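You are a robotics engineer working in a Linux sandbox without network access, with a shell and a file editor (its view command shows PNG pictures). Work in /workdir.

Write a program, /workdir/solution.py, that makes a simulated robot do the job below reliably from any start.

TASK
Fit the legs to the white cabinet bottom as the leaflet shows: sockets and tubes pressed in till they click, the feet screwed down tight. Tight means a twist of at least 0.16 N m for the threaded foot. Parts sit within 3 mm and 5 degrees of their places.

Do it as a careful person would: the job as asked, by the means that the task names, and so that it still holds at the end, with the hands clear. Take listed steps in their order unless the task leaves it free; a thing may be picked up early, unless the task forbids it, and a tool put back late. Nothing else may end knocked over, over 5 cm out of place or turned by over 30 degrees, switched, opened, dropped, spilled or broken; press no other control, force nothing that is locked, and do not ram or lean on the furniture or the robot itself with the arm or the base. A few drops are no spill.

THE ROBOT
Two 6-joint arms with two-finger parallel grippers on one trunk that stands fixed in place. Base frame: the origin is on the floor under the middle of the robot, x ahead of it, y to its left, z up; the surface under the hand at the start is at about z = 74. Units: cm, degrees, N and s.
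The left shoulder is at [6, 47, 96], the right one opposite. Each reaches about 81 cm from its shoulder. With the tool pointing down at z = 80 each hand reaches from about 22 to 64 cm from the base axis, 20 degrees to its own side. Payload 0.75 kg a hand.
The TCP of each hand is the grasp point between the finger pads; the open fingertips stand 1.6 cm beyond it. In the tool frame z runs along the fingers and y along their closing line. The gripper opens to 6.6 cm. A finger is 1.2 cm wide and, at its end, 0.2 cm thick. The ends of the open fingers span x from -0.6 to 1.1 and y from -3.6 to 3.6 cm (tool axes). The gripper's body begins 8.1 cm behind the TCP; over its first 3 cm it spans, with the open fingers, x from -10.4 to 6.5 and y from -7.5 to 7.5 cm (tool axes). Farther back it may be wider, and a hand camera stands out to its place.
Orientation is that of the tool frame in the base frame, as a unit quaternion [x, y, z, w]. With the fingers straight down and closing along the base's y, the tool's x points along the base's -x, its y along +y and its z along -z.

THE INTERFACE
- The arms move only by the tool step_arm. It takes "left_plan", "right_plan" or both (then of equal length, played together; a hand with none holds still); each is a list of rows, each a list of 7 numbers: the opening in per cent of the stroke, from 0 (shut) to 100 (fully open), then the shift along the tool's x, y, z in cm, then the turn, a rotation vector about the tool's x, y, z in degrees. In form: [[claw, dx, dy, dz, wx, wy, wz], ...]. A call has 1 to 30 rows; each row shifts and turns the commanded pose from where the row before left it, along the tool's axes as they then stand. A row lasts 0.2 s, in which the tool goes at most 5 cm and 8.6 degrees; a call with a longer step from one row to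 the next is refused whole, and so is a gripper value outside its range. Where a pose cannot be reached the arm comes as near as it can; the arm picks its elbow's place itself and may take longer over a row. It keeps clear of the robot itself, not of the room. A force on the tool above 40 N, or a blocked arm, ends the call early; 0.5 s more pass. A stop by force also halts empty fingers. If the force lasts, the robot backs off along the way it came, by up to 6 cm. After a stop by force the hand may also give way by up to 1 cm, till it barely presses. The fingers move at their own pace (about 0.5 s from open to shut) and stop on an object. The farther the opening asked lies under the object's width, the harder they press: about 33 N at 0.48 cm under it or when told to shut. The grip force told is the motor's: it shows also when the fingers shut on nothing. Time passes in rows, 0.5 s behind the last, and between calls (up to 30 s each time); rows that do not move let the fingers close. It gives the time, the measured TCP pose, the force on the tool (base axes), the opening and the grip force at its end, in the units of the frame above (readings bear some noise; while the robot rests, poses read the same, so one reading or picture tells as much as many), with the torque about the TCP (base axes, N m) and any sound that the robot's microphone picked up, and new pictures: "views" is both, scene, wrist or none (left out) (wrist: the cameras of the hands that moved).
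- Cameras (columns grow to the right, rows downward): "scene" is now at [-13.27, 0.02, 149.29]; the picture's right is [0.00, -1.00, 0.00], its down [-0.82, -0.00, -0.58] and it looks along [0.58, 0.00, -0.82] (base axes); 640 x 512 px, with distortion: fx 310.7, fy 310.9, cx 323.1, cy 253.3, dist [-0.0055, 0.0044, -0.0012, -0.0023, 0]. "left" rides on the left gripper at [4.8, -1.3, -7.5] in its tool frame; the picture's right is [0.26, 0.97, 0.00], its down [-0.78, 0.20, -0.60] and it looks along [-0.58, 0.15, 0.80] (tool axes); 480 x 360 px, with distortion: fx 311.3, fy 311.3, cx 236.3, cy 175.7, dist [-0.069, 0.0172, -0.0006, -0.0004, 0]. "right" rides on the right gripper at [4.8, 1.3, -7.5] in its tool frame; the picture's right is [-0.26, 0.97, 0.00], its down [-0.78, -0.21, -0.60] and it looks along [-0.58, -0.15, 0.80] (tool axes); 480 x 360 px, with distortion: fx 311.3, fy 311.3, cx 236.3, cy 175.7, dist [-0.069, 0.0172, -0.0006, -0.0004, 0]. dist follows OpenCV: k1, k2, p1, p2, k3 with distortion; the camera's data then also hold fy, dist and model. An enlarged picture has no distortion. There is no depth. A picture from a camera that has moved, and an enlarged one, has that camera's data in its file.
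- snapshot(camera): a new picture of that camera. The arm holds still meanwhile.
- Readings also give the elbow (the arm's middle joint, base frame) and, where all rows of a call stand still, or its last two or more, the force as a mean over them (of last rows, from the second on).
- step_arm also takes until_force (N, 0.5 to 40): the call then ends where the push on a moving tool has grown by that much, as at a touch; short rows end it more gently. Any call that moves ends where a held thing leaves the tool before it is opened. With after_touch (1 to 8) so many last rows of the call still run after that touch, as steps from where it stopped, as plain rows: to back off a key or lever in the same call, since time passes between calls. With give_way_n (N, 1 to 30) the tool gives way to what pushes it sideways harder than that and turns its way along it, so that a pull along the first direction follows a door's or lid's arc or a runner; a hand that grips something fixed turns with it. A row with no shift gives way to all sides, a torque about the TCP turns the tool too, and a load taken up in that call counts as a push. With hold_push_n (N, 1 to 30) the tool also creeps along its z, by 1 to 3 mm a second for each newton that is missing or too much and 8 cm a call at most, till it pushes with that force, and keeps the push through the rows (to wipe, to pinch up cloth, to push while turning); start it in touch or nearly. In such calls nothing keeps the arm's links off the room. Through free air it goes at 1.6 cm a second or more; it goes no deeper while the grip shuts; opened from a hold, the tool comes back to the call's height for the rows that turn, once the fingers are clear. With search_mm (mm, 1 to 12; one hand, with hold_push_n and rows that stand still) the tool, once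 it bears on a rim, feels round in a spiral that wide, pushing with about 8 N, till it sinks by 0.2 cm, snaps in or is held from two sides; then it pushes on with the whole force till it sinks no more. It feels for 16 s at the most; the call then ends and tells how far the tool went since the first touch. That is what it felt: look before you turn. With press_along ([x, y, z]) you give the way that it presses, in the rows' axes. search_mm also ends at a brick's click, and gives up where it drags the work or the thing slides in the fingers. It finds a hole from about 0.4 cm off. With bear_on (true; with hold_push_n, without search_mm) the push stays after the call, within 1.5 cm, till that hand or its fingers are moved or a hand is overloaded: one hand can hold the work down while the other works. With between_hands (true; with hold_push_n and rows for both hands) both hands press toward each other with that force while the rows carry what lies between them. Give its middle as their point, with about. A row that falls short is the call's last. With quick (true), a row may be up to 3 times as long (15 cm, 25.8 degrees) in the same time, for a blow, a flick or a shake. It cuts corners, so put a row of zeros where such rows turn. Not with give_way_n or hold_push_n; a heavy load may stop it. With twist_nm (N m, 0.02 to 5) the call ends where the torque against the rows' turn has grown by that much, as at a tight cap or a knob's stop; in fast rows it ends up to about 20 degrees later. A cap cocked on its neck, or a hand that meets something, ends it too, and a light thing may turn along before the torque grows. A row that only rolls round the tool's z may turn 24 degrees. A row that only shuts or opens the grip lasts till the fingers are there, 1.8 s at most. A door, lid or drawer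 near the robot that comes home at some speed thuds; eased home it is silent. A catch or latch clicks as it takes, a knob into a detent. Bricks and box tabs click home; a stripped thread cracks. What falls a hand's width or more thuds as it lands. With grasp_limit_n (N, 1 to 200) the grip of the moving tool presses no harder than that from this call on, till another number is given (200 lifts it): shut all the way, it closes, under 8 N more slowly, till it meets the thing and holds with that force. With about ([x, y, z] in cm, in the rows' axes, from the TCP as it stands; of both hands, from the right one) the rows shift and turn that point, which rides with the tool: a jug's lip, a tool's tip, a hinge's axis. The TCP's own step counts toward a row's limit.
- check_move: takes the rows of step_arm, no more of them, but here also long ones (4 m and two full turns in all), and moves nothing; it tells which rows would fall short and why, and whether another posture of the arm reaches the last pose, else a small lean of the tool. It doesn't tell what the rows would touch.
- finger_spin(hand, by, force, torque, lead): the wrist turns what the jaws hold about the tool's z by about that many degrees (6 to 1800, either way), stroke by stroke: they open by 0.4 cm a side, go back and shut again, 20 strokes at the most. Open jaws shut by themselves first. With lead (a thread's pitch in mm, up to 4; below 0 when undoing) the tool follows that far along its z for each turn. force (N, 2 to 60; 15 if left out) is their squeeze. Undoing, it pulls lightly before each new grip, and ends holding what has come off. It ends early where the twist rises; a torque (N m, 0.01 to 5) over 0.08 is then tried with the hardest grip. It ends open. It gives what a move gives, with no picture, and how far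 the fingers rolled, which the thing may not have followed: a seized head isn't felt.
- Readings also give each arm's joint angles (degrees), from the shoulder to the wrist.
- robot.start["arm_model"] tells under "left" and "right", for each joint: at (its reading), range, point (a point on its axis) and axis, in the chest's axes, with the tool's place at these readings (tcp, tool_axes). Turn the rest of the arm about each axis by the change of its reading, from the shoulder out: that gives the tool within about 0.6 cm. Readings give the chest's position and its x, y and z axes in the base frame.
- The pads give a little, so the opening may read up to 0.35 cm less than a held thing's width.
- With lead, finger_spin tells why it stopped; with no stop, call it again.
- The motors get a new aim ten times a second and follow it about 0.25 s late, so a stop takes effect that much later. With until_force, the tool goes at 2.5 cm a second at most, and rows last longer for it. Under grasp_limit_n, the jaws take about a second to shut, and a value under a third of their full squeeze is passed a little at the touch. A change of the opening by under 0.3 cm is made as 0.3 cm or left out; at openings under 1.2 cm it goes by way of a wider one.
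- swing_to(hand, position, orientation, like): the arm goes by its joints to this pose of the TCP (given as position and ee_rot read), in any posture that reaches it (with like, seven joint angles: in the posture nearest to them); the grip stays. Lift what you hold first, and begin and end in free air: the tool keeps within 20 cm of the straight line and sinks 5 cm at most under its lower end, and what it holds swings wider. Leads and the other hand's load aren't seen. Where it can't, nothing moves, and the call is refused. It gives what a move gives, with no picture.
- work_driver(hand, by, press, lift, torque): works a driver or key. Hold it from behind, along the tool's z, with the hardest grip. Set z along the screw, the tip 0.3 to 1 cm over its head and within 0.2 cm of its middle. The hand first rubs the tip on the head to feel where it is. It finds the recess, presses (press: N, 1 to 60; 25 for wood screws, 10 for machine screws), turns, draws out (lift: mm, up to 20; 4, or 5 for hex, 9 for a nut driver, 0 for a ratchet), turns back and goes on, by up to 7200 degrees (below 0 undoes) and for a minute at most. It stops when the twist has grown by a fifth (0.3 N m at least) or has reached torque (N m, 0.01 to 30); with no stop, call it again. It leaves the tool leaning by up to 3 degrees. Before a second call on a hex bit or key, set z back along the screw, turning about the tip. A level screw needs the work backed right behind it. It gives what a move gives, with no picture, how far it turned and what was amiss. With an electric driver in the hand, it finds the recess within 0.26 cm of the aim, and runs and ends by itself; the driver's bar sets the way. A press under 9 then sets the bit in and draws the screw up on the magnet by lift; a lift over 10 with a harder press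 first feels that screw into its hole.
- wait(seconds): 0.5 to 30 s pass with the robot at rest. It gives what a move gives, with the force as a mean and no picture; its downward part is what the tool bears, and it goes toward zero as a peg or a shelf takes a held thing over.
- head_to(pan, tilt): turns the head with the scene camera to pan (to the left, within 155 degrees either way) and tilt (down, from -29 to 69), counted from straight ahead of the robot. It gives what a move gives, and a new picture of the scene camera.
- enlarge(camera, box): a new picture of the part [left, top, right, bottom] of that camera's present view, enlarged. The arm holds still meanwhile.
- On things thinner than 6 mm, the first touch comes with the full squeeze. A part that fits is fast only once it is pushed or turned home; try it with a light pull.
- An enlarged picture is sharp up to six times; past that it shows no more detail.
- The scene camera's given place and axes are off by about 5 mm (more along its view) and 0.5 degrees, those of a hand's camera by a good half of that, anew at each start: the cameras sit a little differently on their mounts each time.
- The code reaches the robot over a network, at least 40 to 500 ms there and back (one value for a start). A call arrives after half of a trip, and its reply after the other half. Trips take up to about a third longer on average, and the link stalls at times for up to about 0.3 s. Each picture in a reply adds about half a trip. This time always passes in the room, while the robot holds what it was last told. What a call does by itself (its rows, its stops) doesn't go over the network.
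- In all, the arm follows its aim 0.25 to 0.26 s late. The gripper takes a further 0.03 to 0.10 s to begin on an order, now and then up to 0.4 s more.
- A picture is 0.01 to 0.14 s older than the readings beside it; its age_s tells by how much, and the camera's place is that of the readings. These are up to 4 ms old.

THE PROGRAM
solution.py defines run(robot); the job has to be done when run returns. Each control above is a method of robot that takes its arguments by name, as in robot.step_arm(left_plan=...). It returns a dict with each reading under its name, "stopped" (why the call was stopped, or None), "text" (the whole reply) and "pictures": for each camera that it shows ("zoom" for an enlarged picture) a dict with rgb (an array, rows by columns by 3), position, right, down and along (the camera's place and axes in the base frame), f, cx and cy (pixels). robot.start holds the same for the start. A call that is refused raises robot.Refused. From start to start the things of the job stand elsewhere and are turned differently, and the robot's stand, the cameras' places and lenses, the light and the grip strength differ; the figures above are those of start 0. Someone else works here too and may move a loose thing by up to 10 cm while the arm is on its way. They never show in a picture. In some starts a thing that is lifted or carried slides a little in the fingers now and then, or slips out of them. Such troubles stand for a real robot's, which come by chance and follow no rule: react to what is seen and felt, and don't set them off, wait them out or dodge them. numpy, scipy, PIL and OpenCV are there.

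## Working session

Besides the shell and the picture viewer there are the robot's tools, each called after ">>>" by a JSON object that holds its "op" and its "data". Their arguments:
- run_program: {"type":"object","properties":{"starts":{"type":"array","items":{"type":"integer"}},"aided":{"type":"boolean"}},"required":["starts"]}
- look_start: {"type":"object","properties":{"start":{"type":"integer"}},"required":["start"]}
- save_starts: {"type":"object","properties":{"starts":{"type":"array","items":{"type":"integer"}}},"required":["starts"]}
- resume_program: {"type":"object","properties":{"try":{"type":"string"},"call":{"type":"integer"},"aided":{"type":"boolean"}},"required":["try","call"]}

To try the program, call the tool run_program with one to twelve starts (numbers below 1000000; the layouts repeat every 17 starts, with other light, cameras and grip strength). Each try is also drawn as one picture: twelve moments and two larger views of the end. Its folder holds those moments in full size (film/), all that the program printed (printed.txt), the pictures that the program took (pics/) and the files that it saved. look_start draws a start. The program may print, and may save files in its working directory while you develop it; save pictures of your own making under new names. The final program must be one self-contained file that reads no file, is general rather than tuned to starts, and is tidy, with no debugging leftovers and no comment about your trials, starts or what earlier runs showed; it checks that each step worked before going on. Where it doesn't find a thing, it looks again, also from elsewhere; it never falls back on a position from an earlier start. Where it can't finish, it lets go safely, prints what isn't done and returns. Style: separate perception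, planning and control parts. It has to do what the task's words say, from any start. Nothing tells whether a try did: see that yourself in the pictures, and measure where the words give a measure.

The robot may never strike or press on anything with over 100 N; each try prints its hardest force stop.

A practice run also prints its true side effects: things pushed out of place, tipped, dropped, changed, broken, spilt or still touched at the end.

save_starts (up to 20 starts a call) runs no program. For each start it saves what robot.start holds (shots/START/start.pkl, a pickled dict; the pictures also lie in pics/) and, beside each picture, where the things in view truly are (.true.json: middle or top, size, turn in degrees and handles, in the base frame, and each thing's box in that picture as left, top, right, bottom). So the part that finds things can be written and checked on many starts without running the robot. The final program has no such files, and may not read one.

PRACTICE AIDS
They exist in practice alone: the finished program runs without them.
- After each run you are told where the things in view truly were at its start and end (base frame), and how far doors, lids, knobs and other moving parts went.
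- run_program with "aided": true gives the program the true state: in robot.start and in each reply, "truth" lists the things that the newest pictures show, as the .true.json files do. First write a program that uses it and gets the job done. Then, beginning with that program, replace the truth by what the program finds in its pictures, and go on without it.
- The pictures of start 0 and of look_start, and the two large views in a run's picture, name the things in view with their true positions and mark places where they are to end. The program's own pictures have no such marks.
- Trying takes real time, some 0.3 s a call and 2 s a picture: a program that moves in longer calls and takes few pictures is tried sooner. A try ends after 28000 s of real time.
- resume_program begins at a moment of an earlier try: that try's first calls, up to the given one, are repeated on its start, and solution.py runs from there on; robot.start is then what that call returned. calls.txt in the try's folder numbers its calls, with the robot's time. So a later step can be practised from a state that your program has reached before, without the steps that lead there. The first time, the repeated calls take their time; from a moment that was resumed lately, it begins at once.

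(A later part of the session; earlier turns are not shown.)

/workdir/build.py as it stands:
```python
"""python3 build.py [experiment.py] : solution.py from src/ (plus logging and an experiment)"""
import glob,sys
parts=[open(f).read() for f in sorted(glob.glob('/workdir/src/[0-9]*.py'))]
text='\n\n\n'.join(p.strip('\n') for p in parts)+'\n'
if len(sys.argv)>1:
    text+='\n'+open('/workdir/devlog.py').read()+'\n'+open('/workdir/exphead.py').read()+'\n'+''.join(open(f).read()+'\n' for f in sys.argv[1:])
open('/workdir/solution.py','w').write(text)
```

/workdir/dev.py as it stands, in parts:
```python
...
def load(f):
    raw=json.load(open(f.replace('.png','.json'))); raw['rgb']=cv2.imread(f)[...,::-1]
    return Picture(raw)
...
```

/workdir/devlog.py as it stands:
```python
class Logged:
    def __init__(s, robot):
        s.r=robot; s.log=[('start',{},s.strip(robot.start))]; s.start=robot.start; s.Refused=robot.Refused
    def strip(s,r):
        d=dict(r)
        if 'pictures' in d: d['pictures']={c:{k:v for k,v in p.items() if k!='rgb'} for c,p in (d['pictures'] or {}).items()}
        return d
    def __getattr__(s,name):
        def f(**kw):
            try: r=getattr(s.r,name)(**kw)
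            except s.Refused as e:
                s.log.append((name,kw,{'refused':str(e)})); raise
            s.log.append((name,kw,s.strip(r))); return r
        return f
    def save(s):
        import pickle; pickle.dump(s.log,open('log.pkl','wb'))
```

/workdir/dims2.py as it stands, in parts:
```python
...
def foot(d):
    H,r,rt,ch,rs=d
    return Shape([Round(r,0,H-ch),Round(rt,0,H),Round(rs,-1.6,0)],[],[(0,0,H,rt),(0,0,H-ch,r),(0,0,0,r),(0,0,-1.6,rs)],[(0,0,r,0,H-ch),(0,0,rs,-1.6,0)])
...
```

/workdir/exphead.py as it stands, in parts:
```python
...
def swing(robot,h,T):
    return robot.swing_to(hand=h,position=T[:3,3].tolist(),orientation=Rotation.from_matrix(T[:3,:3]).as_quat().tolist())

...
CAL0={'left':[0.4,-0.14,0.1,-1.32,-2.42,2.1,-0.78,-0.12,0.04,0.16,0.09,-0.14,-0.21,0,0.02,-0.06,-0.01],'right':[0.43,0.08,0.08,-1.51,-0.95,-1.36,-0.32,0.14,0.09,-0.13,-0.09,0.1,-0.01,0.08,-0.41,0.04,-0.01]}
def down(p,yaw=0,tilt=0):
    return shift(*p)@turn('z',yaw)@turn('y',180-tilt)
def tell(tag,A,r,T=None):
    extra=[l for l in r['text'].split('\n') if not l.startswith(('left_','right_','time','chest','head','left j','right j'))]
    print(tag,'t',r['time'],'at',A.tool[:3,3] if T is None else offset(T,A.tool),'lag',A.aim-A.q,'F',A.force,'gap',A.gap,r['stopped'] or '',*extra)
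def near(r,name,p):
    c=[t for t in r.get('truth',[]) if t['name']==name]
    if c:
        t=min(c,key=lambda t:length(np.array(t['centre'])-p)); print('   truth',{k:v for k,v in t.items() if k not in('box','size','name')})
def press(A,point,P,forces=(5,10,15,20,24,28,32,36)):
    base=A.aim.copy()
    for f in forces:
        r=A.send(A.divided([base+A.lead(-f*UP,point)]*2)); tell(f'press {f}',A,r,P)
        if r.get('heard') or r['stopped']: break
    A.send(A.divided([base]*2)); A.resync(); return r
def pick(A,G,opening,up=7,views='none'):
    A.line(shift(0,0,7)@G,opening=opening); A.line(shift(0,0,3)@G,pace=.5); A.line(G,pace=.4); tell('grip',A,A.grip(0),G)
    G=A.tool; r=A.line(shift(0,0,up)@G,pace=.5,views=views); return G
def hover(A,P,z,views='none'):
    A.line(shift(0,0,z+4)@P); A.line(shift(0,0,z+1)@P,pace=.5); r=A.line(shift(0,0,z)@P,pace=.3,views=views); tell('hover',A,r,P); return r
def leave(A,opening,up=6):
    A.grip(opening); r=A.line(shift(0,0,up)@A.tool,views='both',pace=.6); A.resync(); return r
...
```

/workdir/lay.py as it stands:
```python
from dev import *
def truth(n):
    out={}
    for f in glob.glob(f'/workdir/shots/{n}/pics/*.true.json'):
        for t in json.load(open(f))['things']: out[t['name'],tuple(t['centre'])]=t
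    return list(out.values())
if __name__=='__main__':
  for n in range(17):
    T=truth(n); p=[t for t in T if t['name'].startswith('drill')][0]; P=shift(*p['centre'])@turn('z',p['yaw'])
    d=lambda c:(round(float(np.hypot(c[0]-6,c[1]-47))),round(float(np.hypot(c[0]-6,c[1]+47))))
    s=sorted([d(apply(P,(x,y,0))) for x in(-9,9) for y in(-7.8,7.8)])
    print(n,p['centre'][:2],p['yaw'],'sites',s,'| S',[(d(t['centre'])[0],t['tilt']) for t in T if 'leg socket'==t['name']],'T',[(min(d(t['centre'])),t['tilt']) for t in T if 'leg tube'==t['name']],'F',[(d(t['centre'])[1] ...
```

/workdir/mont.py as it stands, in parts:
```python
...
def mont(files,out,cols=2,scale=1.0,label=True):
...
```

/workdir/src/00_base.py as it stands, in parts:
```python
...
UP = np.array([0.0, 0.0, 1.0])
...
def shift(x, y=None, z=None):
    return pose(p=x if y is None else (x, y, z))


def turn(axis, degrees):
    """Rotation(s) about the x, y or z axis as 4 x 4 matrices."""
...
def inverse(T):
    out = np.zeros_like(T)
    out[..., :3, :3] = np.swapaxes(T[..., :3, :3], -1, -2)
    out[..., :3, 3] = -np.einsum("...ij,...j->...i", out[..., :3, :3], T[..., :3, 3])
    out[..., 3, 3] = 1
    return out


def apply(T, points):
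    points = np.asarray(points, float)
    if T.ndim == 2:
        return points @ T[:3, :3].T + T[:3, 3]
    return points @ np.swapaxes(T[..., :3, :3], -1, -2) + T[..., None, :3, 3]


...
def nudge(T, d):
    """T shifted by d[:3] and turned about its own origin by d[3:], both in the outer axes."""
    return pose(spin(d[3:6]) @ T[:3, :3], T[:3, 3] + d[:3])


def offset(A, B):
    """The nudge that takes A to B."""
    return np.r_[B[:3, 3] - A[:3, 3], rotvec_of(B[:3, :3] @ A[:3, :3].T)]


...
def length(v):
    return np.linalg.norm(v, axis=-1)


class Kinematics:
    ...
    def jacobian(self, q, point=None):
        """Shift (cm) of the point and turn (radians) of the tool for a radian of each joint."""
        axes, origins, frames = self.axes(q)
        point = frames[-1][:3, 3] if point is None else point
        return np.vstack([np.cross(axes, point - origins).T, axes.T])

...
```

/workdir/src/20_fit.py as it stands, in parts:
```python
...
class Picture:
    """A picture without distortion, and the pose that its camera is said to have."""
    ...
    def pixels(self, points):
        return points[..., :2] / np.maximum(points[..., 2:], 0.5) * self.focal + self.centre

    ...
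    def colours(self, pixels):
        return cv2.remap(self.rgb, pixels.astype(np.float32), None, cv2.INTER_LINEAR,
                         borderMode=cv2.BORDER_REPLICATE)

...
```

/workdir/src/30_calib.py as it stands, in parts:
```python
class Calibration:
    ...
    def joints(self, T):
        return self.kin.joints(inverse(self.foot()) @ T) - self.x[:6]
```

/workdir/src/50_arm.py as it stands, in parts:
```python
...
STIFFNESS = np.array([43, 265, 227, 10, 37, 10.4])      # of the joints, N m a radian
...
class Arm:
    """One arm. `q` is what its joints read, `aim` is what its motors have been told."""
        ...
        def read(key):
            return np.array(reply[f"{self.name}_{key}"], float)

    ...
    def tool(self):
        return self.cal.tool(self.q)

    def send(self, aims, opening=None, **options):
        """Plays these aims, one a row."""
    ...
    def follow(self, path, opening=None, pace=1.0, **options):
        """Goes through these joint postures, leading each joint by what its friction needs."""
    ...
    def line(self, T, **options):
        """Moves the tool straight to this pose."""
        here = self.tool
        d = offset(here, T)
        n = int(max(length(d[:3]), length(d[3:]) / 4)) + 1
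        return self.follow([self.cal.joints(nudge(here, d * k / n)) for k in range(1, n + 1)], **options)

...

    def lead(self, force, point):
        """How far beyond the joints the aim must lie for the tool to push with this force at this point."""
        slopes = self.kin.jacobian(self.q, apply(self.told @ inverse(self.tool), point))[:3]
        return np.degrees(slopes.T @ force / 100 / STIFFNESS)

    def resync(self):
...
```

```bash
cd /workdir && python3 - <<'EOF'
s=open('src/50_arm.py').read()
s=s.replace('''    def lead(self, force, point):
        """How far beyond the joints the aim must lie for the tool to push with this force at this point."""
        slopes = self.kin.jacobian(self.q, apply(self.told @ inverse(self.tool), point))[:3]
        return np.degrees(slopes.T @ force / 100 / STIFFNESS)
''','''    def lead(self, q, point, push, twist=0.0):
        """How far beyond the joints the aim must lie for the tool to push down at this point and twist clockwise."""
        slopes = self.kin.jacobian(q + self.cal.x[:6], apply(inverse(self.cal.foot()), point))
        return -np.degrees((slopes[2] * push / 100 + slopes[5] * twist) / STIFFNESS)
''')
open('src/50_arm.py','w').write(s)
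s=open('exphead.py').read()
s=s.replace("A.lead(-f*UP,point)","A.lead(A.q,point,f)")
s+='''def pinch(p,az,tilt): return down(p,az,tilt)@shift(-.2,0,-.7)
def panel(robot,cam='left'):
    t=[t for t in robot.snapshot(camera=cam)['truth'] if t['name'].startswith('drill')][0]; print('   panel',t['centre'],t['yaw'])
    return shift(*t['centre'][:2],75.8)@turn('z',t['yaw'])
'''
open('exphead.py','w').write(s)
EOF
cat > exp/e15.py <<'EOF'
def go(robot):
    A=Arm(robot,'left'); A.cal.x=np.array(CAL0['left'])
    G=pinch((50.5,25.9,76.7+2.0),-15,30); A.swing(A.cal.joints(shift(0,0,10)@G)); print(A.q)
    H=inverse(pick(A,G,5.8,views='wrist'))@shift(50.5,25.9,76.7)@turn('z',-90)
    near(robot.snapshot(camera='left'),'leg socket',A.tool[:3,3]); print(offset(np.eye(4),A.tool@H))
    PN=shift(51,0,75.8)@turn('z',-90)
    site=PN@shift(-9,7.8,0); P=site@inverse(H); hover(A,P,2,'wrist'); print(A.q)
    for d in ([.15,0,0,0,0,0],[-.15,0,0,0,0,0],[0,.15,0,0,0,0],[0,-.15,0,0,0,0],[.3,0,0,0,0,0],[0,-.3,0,0,0,0],[0,0,0,0,0,3],[0,0,0,0,0,-6],[0,0,0,4,0,0],[0,0,0,0,0,0]):
        site=panel(robot)@shift(-9,7.8,0); P=nudge(site,np.array(d))@inverse(H)
        A.line(shift(0,0,2.6)@P,pace=.5); A.line(shift(0,0,1.5)@P,pace=.3); a=offset(site,A.tool@H)
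        base=A.aim+A.cal.joints(shift(0,0,.1)@P)-A.cal.joints(shift(0,0,1.5)@P)
        A.send(np.linspace(A.aim,base,6)[1:]); print(d,'from',a,'to',offset(site,A.tool@H),A.force)
        if any(d): A.line(shift(0,0,3)@P,pace=.5)
    press(A,site[:3,3],P); r=leave(A,5.8); near(r,'leg socket',A.tool[:3,3]); site=panel(robot)@shift(-9,7.8,0)
    A.line(shift(0,0,6)@A.tool)
    G=pinch((59.5,26.5,81.5),-20,35); A.line(shift(0,0,9)@G); H=inverse(pick(A,G,5.2,8))@shift(59.5,26.5,74.9)@turn('z',-20)
    site=shift(*site[:2,3],75.8+.5)@turn('z',-36); P=site@inverse(H)
    r=hover(A,P,2.7,'both'); near(r,'leg tube',A.tool[:3,3]); print(A.q)
    for d in ([.15,0,0,0,0,0],[0,-.15,0,0,0,0],[-.3,0,0,0,0,0],[0,.3,0,0,0,0],[0,0,0,4,0,0],[0,0,0,0,0,0]):
        site=shift(*(panel(robot)@shift(-9,7.8,0))[:2,3],76.3)@turn('z',-36); P=nudge(site,np.array(d))@inverse(H)
        A.line(shift(0,0,3.6)@P,pace=.5); A.line(shift(0,0,2.5)@P,pace=.3); a=offset(site,A.tool@H)
        base=A.aim+A.cal.joints(shift(0,0,.1)@P)-A.cal.joints(shift(0,0,2.5)@P)
        A.send(np.linspace(A.aim,base,8)[1:]); print(d,'from',a,'to',offset(site,A.tool@H),A.force)
        if any(d): A.line(shift(0,0,4)@P,pace=.5)
    press(A,site[:3,3],P); r=leave(A,5.2); near(r,'leg tube',A.tool[:3,3]); c=(panel(robot)@shift(-9,7.8,0))[:3,3]
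    B=Arm(robot,'right'); B.cal.x=np.array(CAL0['right'])
    A.line(shift(0,0,5)@A.tool); A.line(down((45,25,98),-30))
    G=down((41.9,-24.8,76.7+1.8),0); B.swing(B.cal.joints(shift(0,0,10)@G)); H=inverse(pick(B,G,6.6,8,'wrist'))@shift(41.9,-24.8,76.7)
    P=shift(51,-2,77.4)@turn('z',45)@inverse(H)
    if not np.isfinite(B.cal.joints(shift(0,0,5)@P)).all(): P=shift(35,-3,75.6)@turn('z',45)@inverse(H)
    hover(B,P,1); tell('put',B,B.line(P,pace=.3),P); r=leave(B,6.6); near(r,'threaded foot',B.tool[:3,3])
    f=min([t for t in r['truth'] if t['name']=='threaded foot'],key=lambda t:length(np.array(t['centre'])-P[:3,3]))['centre']
    B.line(down((35,-30,100),20))
    G=pinch((f[0],f[1],75.6+.75),-58,35); A.line(shift(0,0,18)@G); H=inverse(pick(A,G,6.6,16,'wrist'))@shift(f[0],f[1],75.6)@turn('z',-58)
    site=shift(c[0],c[1],75.8+8.5)@turn('z',-10); P=site@inverse(H)
    r=hover(A,P,2.2,'both'); near(r,'threaded foot',A.tool[:3,3])
    for z in (1.7,1.3,1.0): r=A.line(shift(0,0,z)@P,pace=.3); tell('in',A,r,P)
    r=A.send([A.aim],views='both'); near(r,'threaded foot',A.tool[:3,3])
    print('calls',len(robot.log)-1,'H',H.round(3).tolist(),'c',c,'aim',A.aim.round(3).tolist())
EOF
python3 build.py exp/e15.py
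```

```text
(no output)
```

>>> {"op": "run_program", "data": {"starts": [0], "aided": true}}

```text
start 0: the program ran to its end; ended at 180 s after 142 calls; force stops 0; side effects: legs foot2 is still touched; picture: runs/015_start0/film.png
truly, at the start (base frame, cm): drilled cabinet bottom middle [51.0, 0.0, 74.9], turned -90.0 degrees; leg socket middle [50.4, 44.4, 76.6], turned -75.0 degrees; leg socket middle [50.5, 25.9, 77.4], turned -90.0 degrees; leg socket middle [63.3, 44.5, 76.0], turned -16.0 degrees; leg socket middle [49.6, 17.8, 75.8], turned 26.0 degrees; leg tube middle [59.5, 35.5, 78.9], turned -90.0 degrees; leg tube middle [59.4, -24.8, 78.9], turned -88.0 degrees; leg tube middle [59.5, 26.5, 78.9], turned -90.0 degrees; leg tube middle [52.0, -16.0, 75.8], turned 93.0 degrees; threaded foot middle [50.4, -24.5, 76.6], turned -88.0 degrees; threaded foot middle [46.9, -42.9, 75.5], turned 140.0 degrees; threaded foot middle [41.9, -24.8, 76.6], turned -88.0 degrees; threaded foot middle [55.4, -42.3, 75.5], turned 112.0 degrees; foot board middle [51.1, -29.6, 75.3], turned -88.0 degrees; socket board middle [51.0, 31.0, 75.3], turned -90.0 degrees
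truly, at the end (base frame, cm): drilled cabinet bottom middle [50.0, 0.8, 74.9], turned -83.0 degrees; leg socket middle [50.3, 44.4, 76.6], turned -76.0 degrees; leg socket middle [56.7, 10.6, 76.6], turned -83.0 degrees; leg socket middle [63.3, 44.5, 76.0], turned -16.0 degrees; leg socket middle [49.6, 17.8, 75.8], turned 26.0 degrees; leg tube middle [59.3, 35.5, 78.9], turned -90.0 degrees; leg tube middle [59.4, -24.8, 78.9], turned -88.0 degrees; leg tube middle [56.7, 10.6, 80.3], turned -107.0 degrees; leg tube middle [52.0, -16.0, 75.8], turned 93.0 degrees; threaded foot middle [50.4, -24.6, 76.6], turned -88.0 degrees; threaded foot middle [46.9, -42.9, 75.5], turned 140.0 degrees; threaded foot middle [57.2, 10.6, 85.8], turned 5.0 degrees; threaded foot middle [55.4, -42.3, 75.5], turned 112.0 degrees; leaflet middle [80.4, 13.6, 87.3], turned -103.0 degrees; socket board middle [50.8, 31.0, 75.3], turned -90.0 degrees; foot board middle [51.1, -29.6, 75.3], turned -88.0 degrees
2.2  -0.96 -1.58 -0.07] [-3.3  0.  14.4]
   panel [50.4, 0.4, 74.9] -85.0
[0, 0, 0, 4, 0, 0] from [ 0.07 -0.05  2.64  4.22 -0.23 -0.02] to [ 0.21 -0.18  0.8   3.93 -0.84 -0.31] [ 3.3 -2.5 11.6]
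   panel [50.2, 0.6, 74.9] -84.0
[0, 0, 0, 0, 0, 0] from [ 0.05 -0.07  2.66  0.44 -0.15 -0.51] to [ 0.05 -0.11  0.31  0.02 -0.21 -0.08] [ 3.3 -1.9  3.2]
press 5 t 124.2 at [ 0.01 -0.07  0.13  0.17 -0.11 -0.1 ] lag [-0.27  0.27  0.79  0.56  0.45 -0.41] F [ 6.7 -5.6  9.2] gap 3.25 
press 10 t 125.2 at [-0.04 -0.01  0.13  0.28  0.04  0.06] lag [-0.27  1.04  1.21  0.74  1.16 -0.7 ] F [13.3 -9.6 13.7] gap 3.25 
press 15 t 126.3 at [-0.17  0.1   0.11  0.54  0.36 -0.27] lag [-0.2   1.88  1.52  0.31  1.68 -0.01] F [ 15.8 -11.3  17.7] gap 3.25 
press 20 t 127.3 at [-0.43  0.4  -0.17  0.96  1.48  0.34] lag [-0.14  2.62  1.8   0.36  1.6  -0.77] F [ 15.7 -12.6  23. ] gap 3.26  heard: snap
   truth {'centre': [56.8, 10.6, 80.3], 'yaw': -107.0, 'tilt': 0, 'foot_top_z': [76.3, 84.3]}
   panel [50.0, 0.8, 74.9] -84.0
grip t 143.4 at [ 0.05 -0.2  -0.   -0.03 -0.16 -0.49] lag [ 0.04 -0.16 -0.15  0.01 -0.   -0.11] F [0.9 0.  5.5] gap 4.8 
hover t 150.4 at [-0.11 -0.12  0.91 -0.21  0.13  0.16] lag [ 0.11 -0.31 -0.2  -0.17 -0.25  0.41] F [-0.1 -0.1  2.5] gap 4.8 
put t 151.5 at [ 0.01 -0.01 -0.01 -0.17 -0.09  0.24] lag [ 0.04 -0.43 -0.63  0.03 -0.38  0.38] F [ -7.5 -10.    3.9] gap 4.8 
   truth {'centre': [35.1, -3.1, 75.5], 'yaw': -43.0, 'tilt': 0, 'foot_top_z': [74.0, 77.0]}
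grip t 167.1 at [ 0.58 -0.26  0.54 -0.74 -1.27  0.07] lag [ 0.01 -0.21 -0.37  3.21  0.37 -2.64] F [-4.   9.2  4.3] gap 4.83 
hover t 175.5 at [ 0.12 -0.24  2.58 -0.35 -0.83 -0.11] lag [-0.35 -0.18  0.21  0.92  0.15 -0.53] F [ 1.5 -2.7  4.2] gap 4.83 
   truth {'centre': [57.1, 10.6, 86.8], 'yaw': 5.0, 'tilt': 1, 'foot_top_z': [85.2, 88.4]}
in t 176.7 at [ 0.12 -0.18  1.99 -0.02 -0.73 -0.24] lag [-0.33 -0.3   0.31  0.94  0.15 -0.54] F [ 1.2 -2.1  3.4] gap 4.83 
in t 177.6 at [ 0.14 -0.24  1.62 -0.11 -0.66 -0.29] lag [-0.32 -0.35  0.49  0.7  -0.04 -0.26] F [ 1.3 -2.3  4.4] gap 4.83 
in t 178.4 at [ 0.19 -0.3   1.59 -0.28 -0.91 -0.33] lag [-0.33 -0.15  0.55  0.75 -0.06 -0.1 ] F [ 0.7 -1.6  5.9] gap 4.83 
   truth {'centre': [57.2, 10.6, 85.8], 'yaw': 5.0, 'tilt': 1, 'foot_top_z': [84.2, 87.4]}
calls 142 H [[-0.806, 0.006, -0.592, 1.402], [-0.001, 1.0, 0.012, -0.372], [0.592, 0.01, -0.806, 1.419], [0.0, 0.0, 0.0, 1.0]] c [56.82 10.57 75.8 ] aim [39.752, 42.438, 67.919, -26.548, 42.816, 44.998]
real 334.0054512023926
```

```bash
cd /workdir && head -62 runs/015_start0/printed.txt | cut -c1-200
```

```text
[ 27.09  19.78 104.79 -11.29  31.57  20.2 ]
grip t 7.6 at [ 0.08  0.    0.18 -0.31 -0.04  0.26] lag [ 0.26 -0.1   0.18 -0.94 -0.34  0.77] F [-3.9  2.   6.2] gap 4.09 
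   truth {'centre': [50.4, 25.9, 84.4], 'yaw': -87.0, 'tilt': 1, 'foot_top_z': [82.4, 86.5]}
[ 50.37  25.82  83.66   0.02   0.16 -90.28]
hover t 14.5 at [-0.14  0.04  1.9  -0.03  0.18 -0.07] lag [ 0.09 -0.21 -0.4  -0.33 -0.08  0.33] F [-0.4 -0.2  3.4] gap 4.01 
[ 38.39  55.    55.28 -15.47  45.39  31.62]
   panel [51.0, 0.0, 74.9] -90.0
[0.15, 0, 0, 0, 0, 0] from [ 0.14  0.08  1.36 -0.08 -0.17  0.35] to [ 0.4  -0.09  1.28 -0.55 -0.7   0.41] [-12.3   8.9  12.5]
   panel [51.0, 0.0, 74.9] -90.0
[-0.15, 0, 0, 0, 0, 0] from [-0.12  0.06  1.37  0.01  0.08  0.05] to [ 0.04 -0.16  1.08  0.02 -0.74 -0.68] [-6.1  5.2 12.1]
   panel [51.0, 0.0, 74.9] -90.0
[0, 0.15, 0, 0, 0, 0] from [-0.03  0.26  1.39  0.08  0.23  0.19] to [ 0.02 -0.08  1.1  -0.06 -0.34 -0.6 ] [-11.9   8.7  11.7]
   panel [51.0, 0.0, 74.9] -90.0
[0, -0.15, 0, 0, 0, 0] from [-0.16 -0.03  1.14  0.11  0.38  0.17] to [ 0.02 -0.08  0.34  0.67 -0.28 -0.94] [-12.3  10.7   7.9]
   panel [50.9, 0.0, 74.9] -89.0
[0.3, 0, 0, 0, 0, 0] from [0.28 0.06 1.34 0.02 0.3  0.2 ] to [ 0.71 -0.24  1.3  -0.97 -0.78  0.17] [-1.3  0.6 10.9]
   panel [50.9, 0.0, 74.9] -89.0
[0, -0.3, 0, 0, 0, 0] from [ 0.04 -0.35  1.42 -0.09 -0.18  0.18] to [ 0.26 -0.6   1.3  -0.63 -0.67 -0.05] [-9.7  8.3  9.9]
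   panel [50.9, 0.0, 74.9] -89.0
[0, 0, 0, 0, 0, 3] from [-0.15 -0.07  1.15  0.02  0.22  3.01] to [ 0.09 -0.22  1.07  0.34 -0.61  2.22] [-11.9   8.   14.1]
   panel [50.9, 0.0, 74.9] -89.0
[0, 0, 0, 0, 0, -6] from [ 0.02  0.16  1.4   0.14  0.27 -6.1 ] to [ 0.37 -0.11  1.12 -0.26 -0.88 -6.46] [-3.1  1.9 12.6]
   panel [50.7, 0.1, 74.9] -88.0
[0, 0, 0, 4, 0, 0] from [ 0.07  0.06  1.54  3.83 -0.02  0.1 ] to [ 0.16 -0.16  0.77  4.36 -0.62 -1.09] [-6.6  5.4  9.5]
   panel [50.5, 0.3, 74.9] -87.0
[0, 0, 0, 0, 0, 0] from [-0.02  0.18  1.37  0.11  0.26  0.07] to [ 0.22 -0.14  0.86  0.05 -0.84 -1.04] [-5.5  3.2  8.7]
press 5 t 65.9 at [-0.06 -0.01  0.21  0.13  0.41 -0.41] lag [-0.1   0.39  0.79  0.23 -0.18  1.4 ] F [-7.7  5.8 10. ] gap 4.01 
press 10 t 67.0 at [-0.1   0.03  0.18 -0.05  0.73 -0.12] lag [-0.03  1.09  1.28  0.99  0.25  1.38] F [ 4.6 -3.4 14.6] gap 4.01 
press 15 t 68.0 at [-0.13  0.07  0.18 -0.49  1.22  0.12] lag [0.15 1.84 1.76 1.18 0.77 1.76] F [10.8 -6.1 19.8] gap 4.01 
press 20 t 69.0 at [-0.24  0.12  0.1  -0.95  1.89  0.82] lag [0.25 2.52 2.27 1.33 1.09 1.53] F [12.9 -8.9 25.6] gap 4.01  heard: snap
   truth {'centre': [57.8, 9.7, 76.6], 'yaw': -85.0, 'tilt': 0, 'foot_top_z': [74.6, 78.5]}
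   panel [50.6, 0.2, 74.9] -86.0
grip t 83.5 at [ 0.13 -0.04  0.32  0.24 -0.42 -0.38] lag [ 0.13 -0.09  0.28  0.34 -0.41  0.46] F [ 1.5 -0.8  3.7] gap 3.26 
hover t 90.1 at [ 0.12  0.18  2.91  0.26 -0.27 -0.02] lag [ 0.16 -0.14  0.11  0.63 -0.47  0.27] F [ 2.7 -1.5  3.5] gap 3.26 
   truth {'centre': [57.8, 10.0, 83.2], 'yaw': -106.0, 'tilt': 0, 'foot_top_z': [79.2, 87.2]}
[34.61 42.73 68.49  1.8  35.7  -4.  ]
   panel [50.6, 0.2, 74.9] -86.0
[0.15, 0, 0, 0, 0, 0] from [ 0.18 -0.02  2.69  0.18 -0.11 -0.11] to [ 0.21 -0.06  0.39 -0.05 -0.09  0.01] [ 1.7 -2.2  4.4]
   panel [50.6, 0.3, 74.9] -86.0
[0, -0.15, 0, 0, 0, 0] from [ 0.11 -0.18  2.68  0.32 -0.17 -0.01] to [ 0.07 -0.14  0.27  0.48 -0.23 -0.12] [ 2.2 -0.8  3.2]
   panel [50.5, 0.3, 74.9] -86.0
[-0.3, 0, 0, 0, 0, 0] from [-0.3   0.01  2.8   0.37 -0.33 -0.5 ] to [-0.05  0.09  0.36  0.29 -0.53 -0.51] [ 1.9 -1.9  3.7]
   panel [50.4, 0.4, 74.9] -85.0
[0, 0.3, 0, 0, 0, 0] from [0.08 0.4  2.68 0.29 0.11 0.11] to [ 0.75 -0.17  2.2  -0.96 -1.58 -0.07] [-3.3  0.  14.4]
   panel [50.4, 0.4, 74.9] -85.0
[0, 0, 0, 4, 0, 0] from [ 0.07 -0.05  2.64  4.22 -0.23 -0.02] to [ 0.21 -0.18  0.8   3.93 -0.84 -0.31] [ 3.3 -2.5 11.6]
   panel [50.2, 0.6, 74.9] -84.0
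[0, 0, 0, 0, 0, 0] from [ 0.05 -0.07  2.66  0.44 -0.15 -0.51] to [ 0.05 -0.11  0.31  0.02 -0.21 -0.08] [ 3.3 -1.9  3.2]
press 5 t 124.2 at [ 0.01 -0.07  0.13  0.17 -0.11 -0.1 ] lag [-0.27  0.27  0.79  0.56  0.45 -0.41] F [ 6.7 -5.6  9.2] gap 3.25 
press 10 t 125.2 at [-0.04 -0.01  0.13  0.28  0.04  0.06] lag [-0.27  1.04  1.21  0.74  1.16 -0.7 ] F [13.3 -9.6 13.7] gap 3.25 
press 15 t 126.3 at [-0.17  0.1   0.11  0.54  0.36 -0.27] lag [-0.2   1.88  1.52  0.31  1.68 -0.01] F [ 15.8 -11.3  17.7] gap 3.25 
press 20 t 127.3 at [-0.43  0.4  -0.17  0.96  1.48  0.34] lag [-0.14  2.62  1.8   0.36  1.6  -0.77] F [ 15.7 -12.6  23. ] gap 3.26  heard: snap
   truth {'centre': [56.8, 10.6, 80.3], 'yaw': -107.0, 'tilt': 0, 'foot_top_z': [76.3, 84.3]}
   panel [50.0, 0.8, 74.9] -84.0
grip t 143.4 at [ 0.05 -0.2  -0.   -0.03 -0.16 -0.49] lag [ 0.04 -0.16 -0.15  0.01 -0.   -0.11] F [0.9 0.  5.5] gap 4.8 
hover t 150.4 at [-0.11 -0.12  0.91 -0.21  0.13  0.16] lag [ 0.11 -0.31 -0.2  -0.17 -0.25  0.41] F [-0.1 -0.1  2.5] gap 4.8 
put t 151.5 at [ 0.01 -0.01 -0.01 -0.17 -0.09  0.24] lag [ 0.04 -0.43 -0.63  0.03 -0.38  0.38] F [ -7.5 -10.    3.9] gap 4.8 
   truth {'centre': [35.1, -3.1, 75.5], 'yaw': -43.0, 'tilt': 0, 'foot_top_z': [74.0, 77.0]}
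grip t 167.1 at [ 0.58 -0.26  0.54 -0.74 -1.27  0.07] lag [ 0.01 -0.21 -0.37  3.21  0.37 -2.64] F [-4.   9.2  4.3] gap 4.83 
hover t 175.5 at [ 0.12 -0.24  2.58 -0.35 -0.83 -0.11] lag [-0.35 -0.18  0.21  0.92  0.15 -0.53] F [ 1.5 -2.7  4.2] gap 4.83 
   truth {'centre': [57.1, 10.6, 86.8], 'yaw': 5.0, 'tilt': 1, 'foot_top_z': [85.2, 88.4]}
in t 176.7 at [ 0.12 -0.18  1.99 -0.02 -0.73 -0.24] lag [-0.33 -0.3   0.31  0.94  0.15 -0.54] F [ 1.2 -2.1  3.4] gap 4.83 
```

```bash
cd /workdir && cat > lay2.py <<'EOF'
from lay import *
ims=[]
for n in range(17):
    p=load(f'shots/{n}/pics/000_scene.png')
    k=4; X,Y=np.meshgrid(np.arange(85,15,-1/k),np.arange(65,-65,-1/k),indexing='ij')
    px=p.pixels(apply(inverse(p.told),np.dstack([X,Y,0*X+74]).reshape(-1,3))).reshape(X.shape+(2,))
    im=np.ascontiguousarray(p.colours(px).astype(np.uint8))
    f=lambda c:(int((65-c[1])*k),int((85-c[0])*k))
    for t in truth(n):
        P=shift(*t['centre'])@turn('z',t['yaw']); a,b=t['size'][0]/2,t['size'][1]/2
        if t['name']=='leg tube' and t['tilt']>45: b=4
        if t['name']=='leaflet': continue
        col={'leg socket':(255,0,0),'leg tube':(0,255,255),'threaded foot':(0,255,0)}.get(t['name'],(0,0,255))
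        cv2.polylines(im,[np.array([f(c) for c in apply(P,[(a,b,0),(-a,b,0),(-a,-b,0),(a,-b,0)])])],True,col,1)
    for x in (20,25,30,35): cv2.line(im,f((x,2)),f((x,-2)),(255,255,0))
    cv2.putText(im,str(n),(5,20),0,.7,(255,255,0),2); ims.append(im)
mont(ims,'v/a.png',3,.9)
EOF
python3 lay2.py
```

```text
(no output)
```

View /workdir/v/a.png

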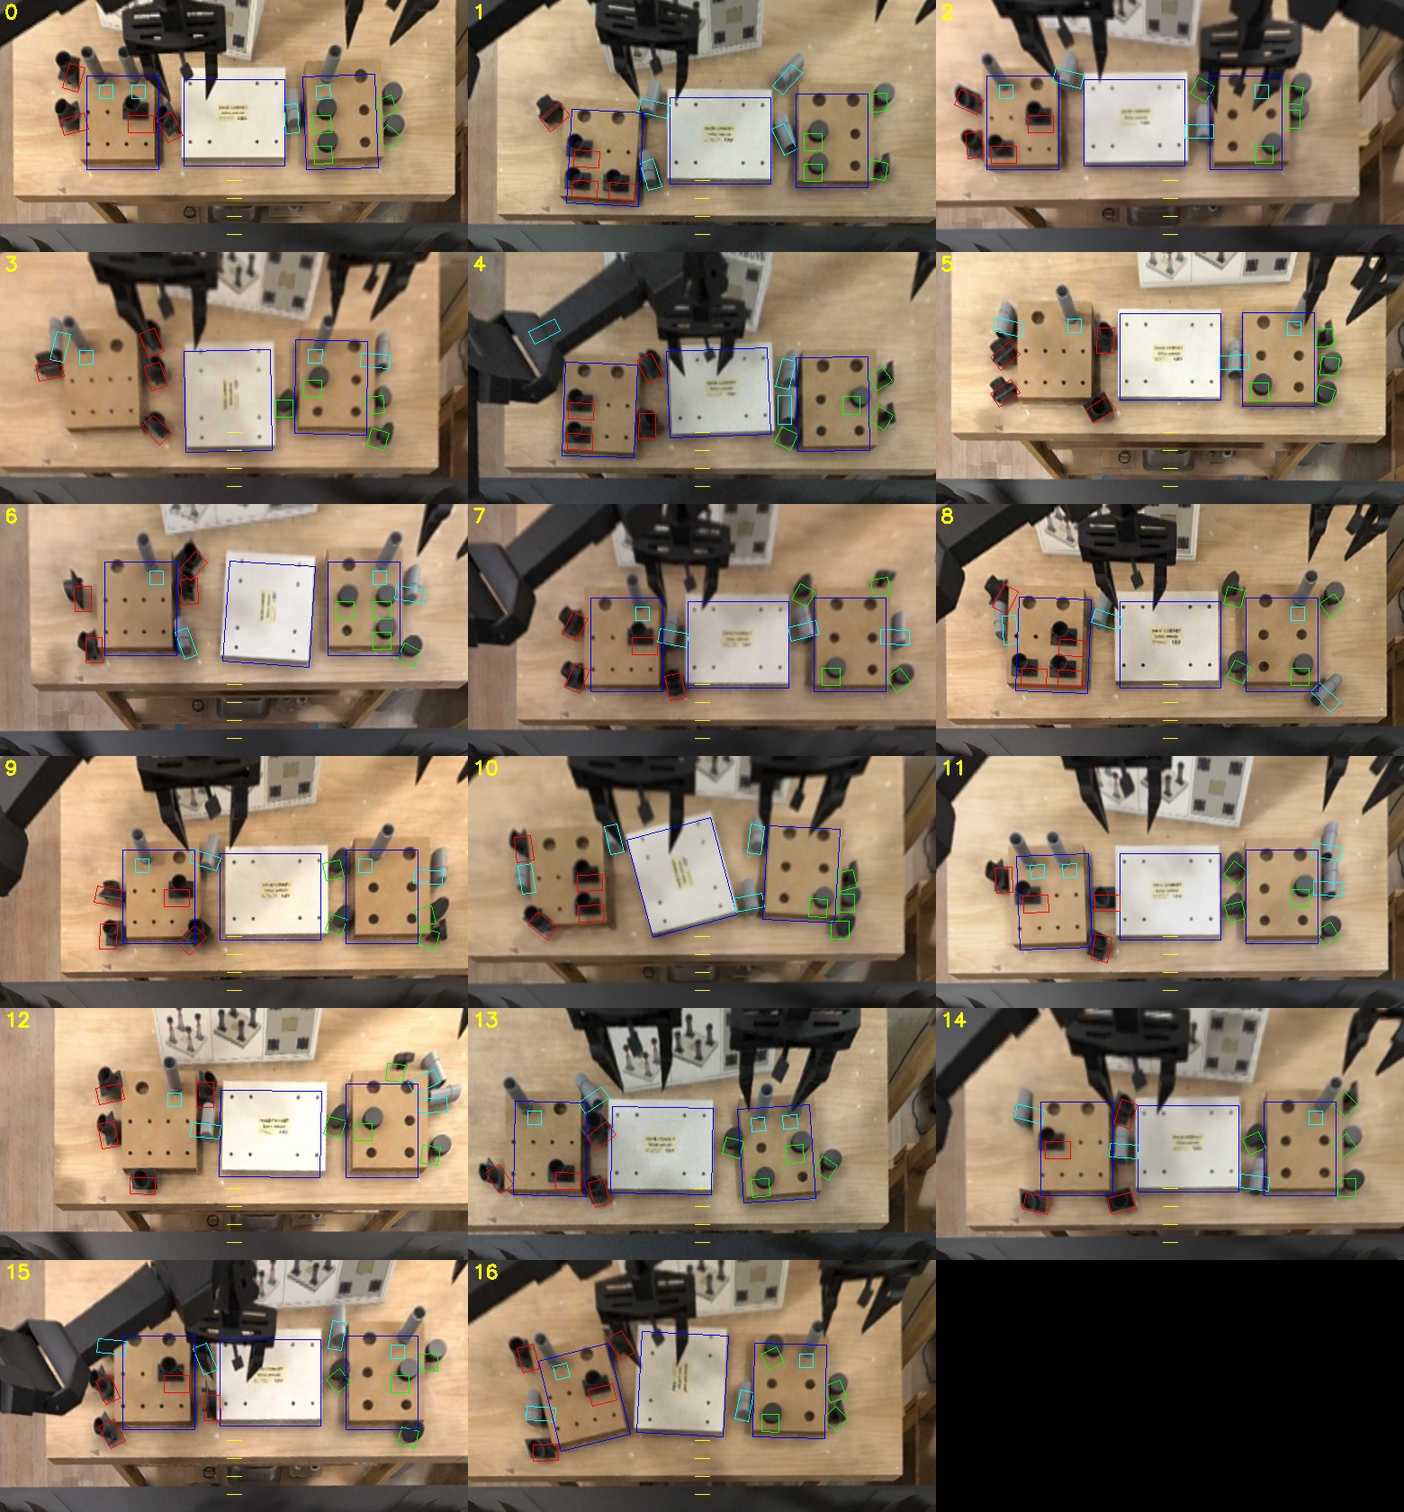

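```bash
cd /workdir && cat > exp/e16.py <<'EOF'
def go(robot):
    for h in ('left','right'):
        A=Arm(robot,h); r=A.follow([[-25,-16,110,0,86,0]],pace=1.3); print(A.q,r['stopped'])
    r=robot.head_to(pan=0,tilt=48); p=Picture(r['pictures']['scene'])
    u,v=p.pixels(apply(inverse(p.told),[46,0,77]))
    for k in (-1,0,1): robot.enlarge(camera='scene',box=[int(u)-80+156*k,int(v)-64,int(u)+80+156*k,int(v)+64])
EOF
python3 build.py exp/e16.py; cat runs/008_start0/pics/$(ls runs/008_start0/pics | grep zoom.json | head -1)
```

```text
{"position": [-12.59, -0.0, 150.2], "right": [-0.0001, -1.0, 0.0], "down": [-0.7441, 0.0001, -0.668], "along": [0.668, 0.0, -0.7441], "f": 1602.4, "cx": 319.9, "cy": 208.2, "age_s": 0.016}
```

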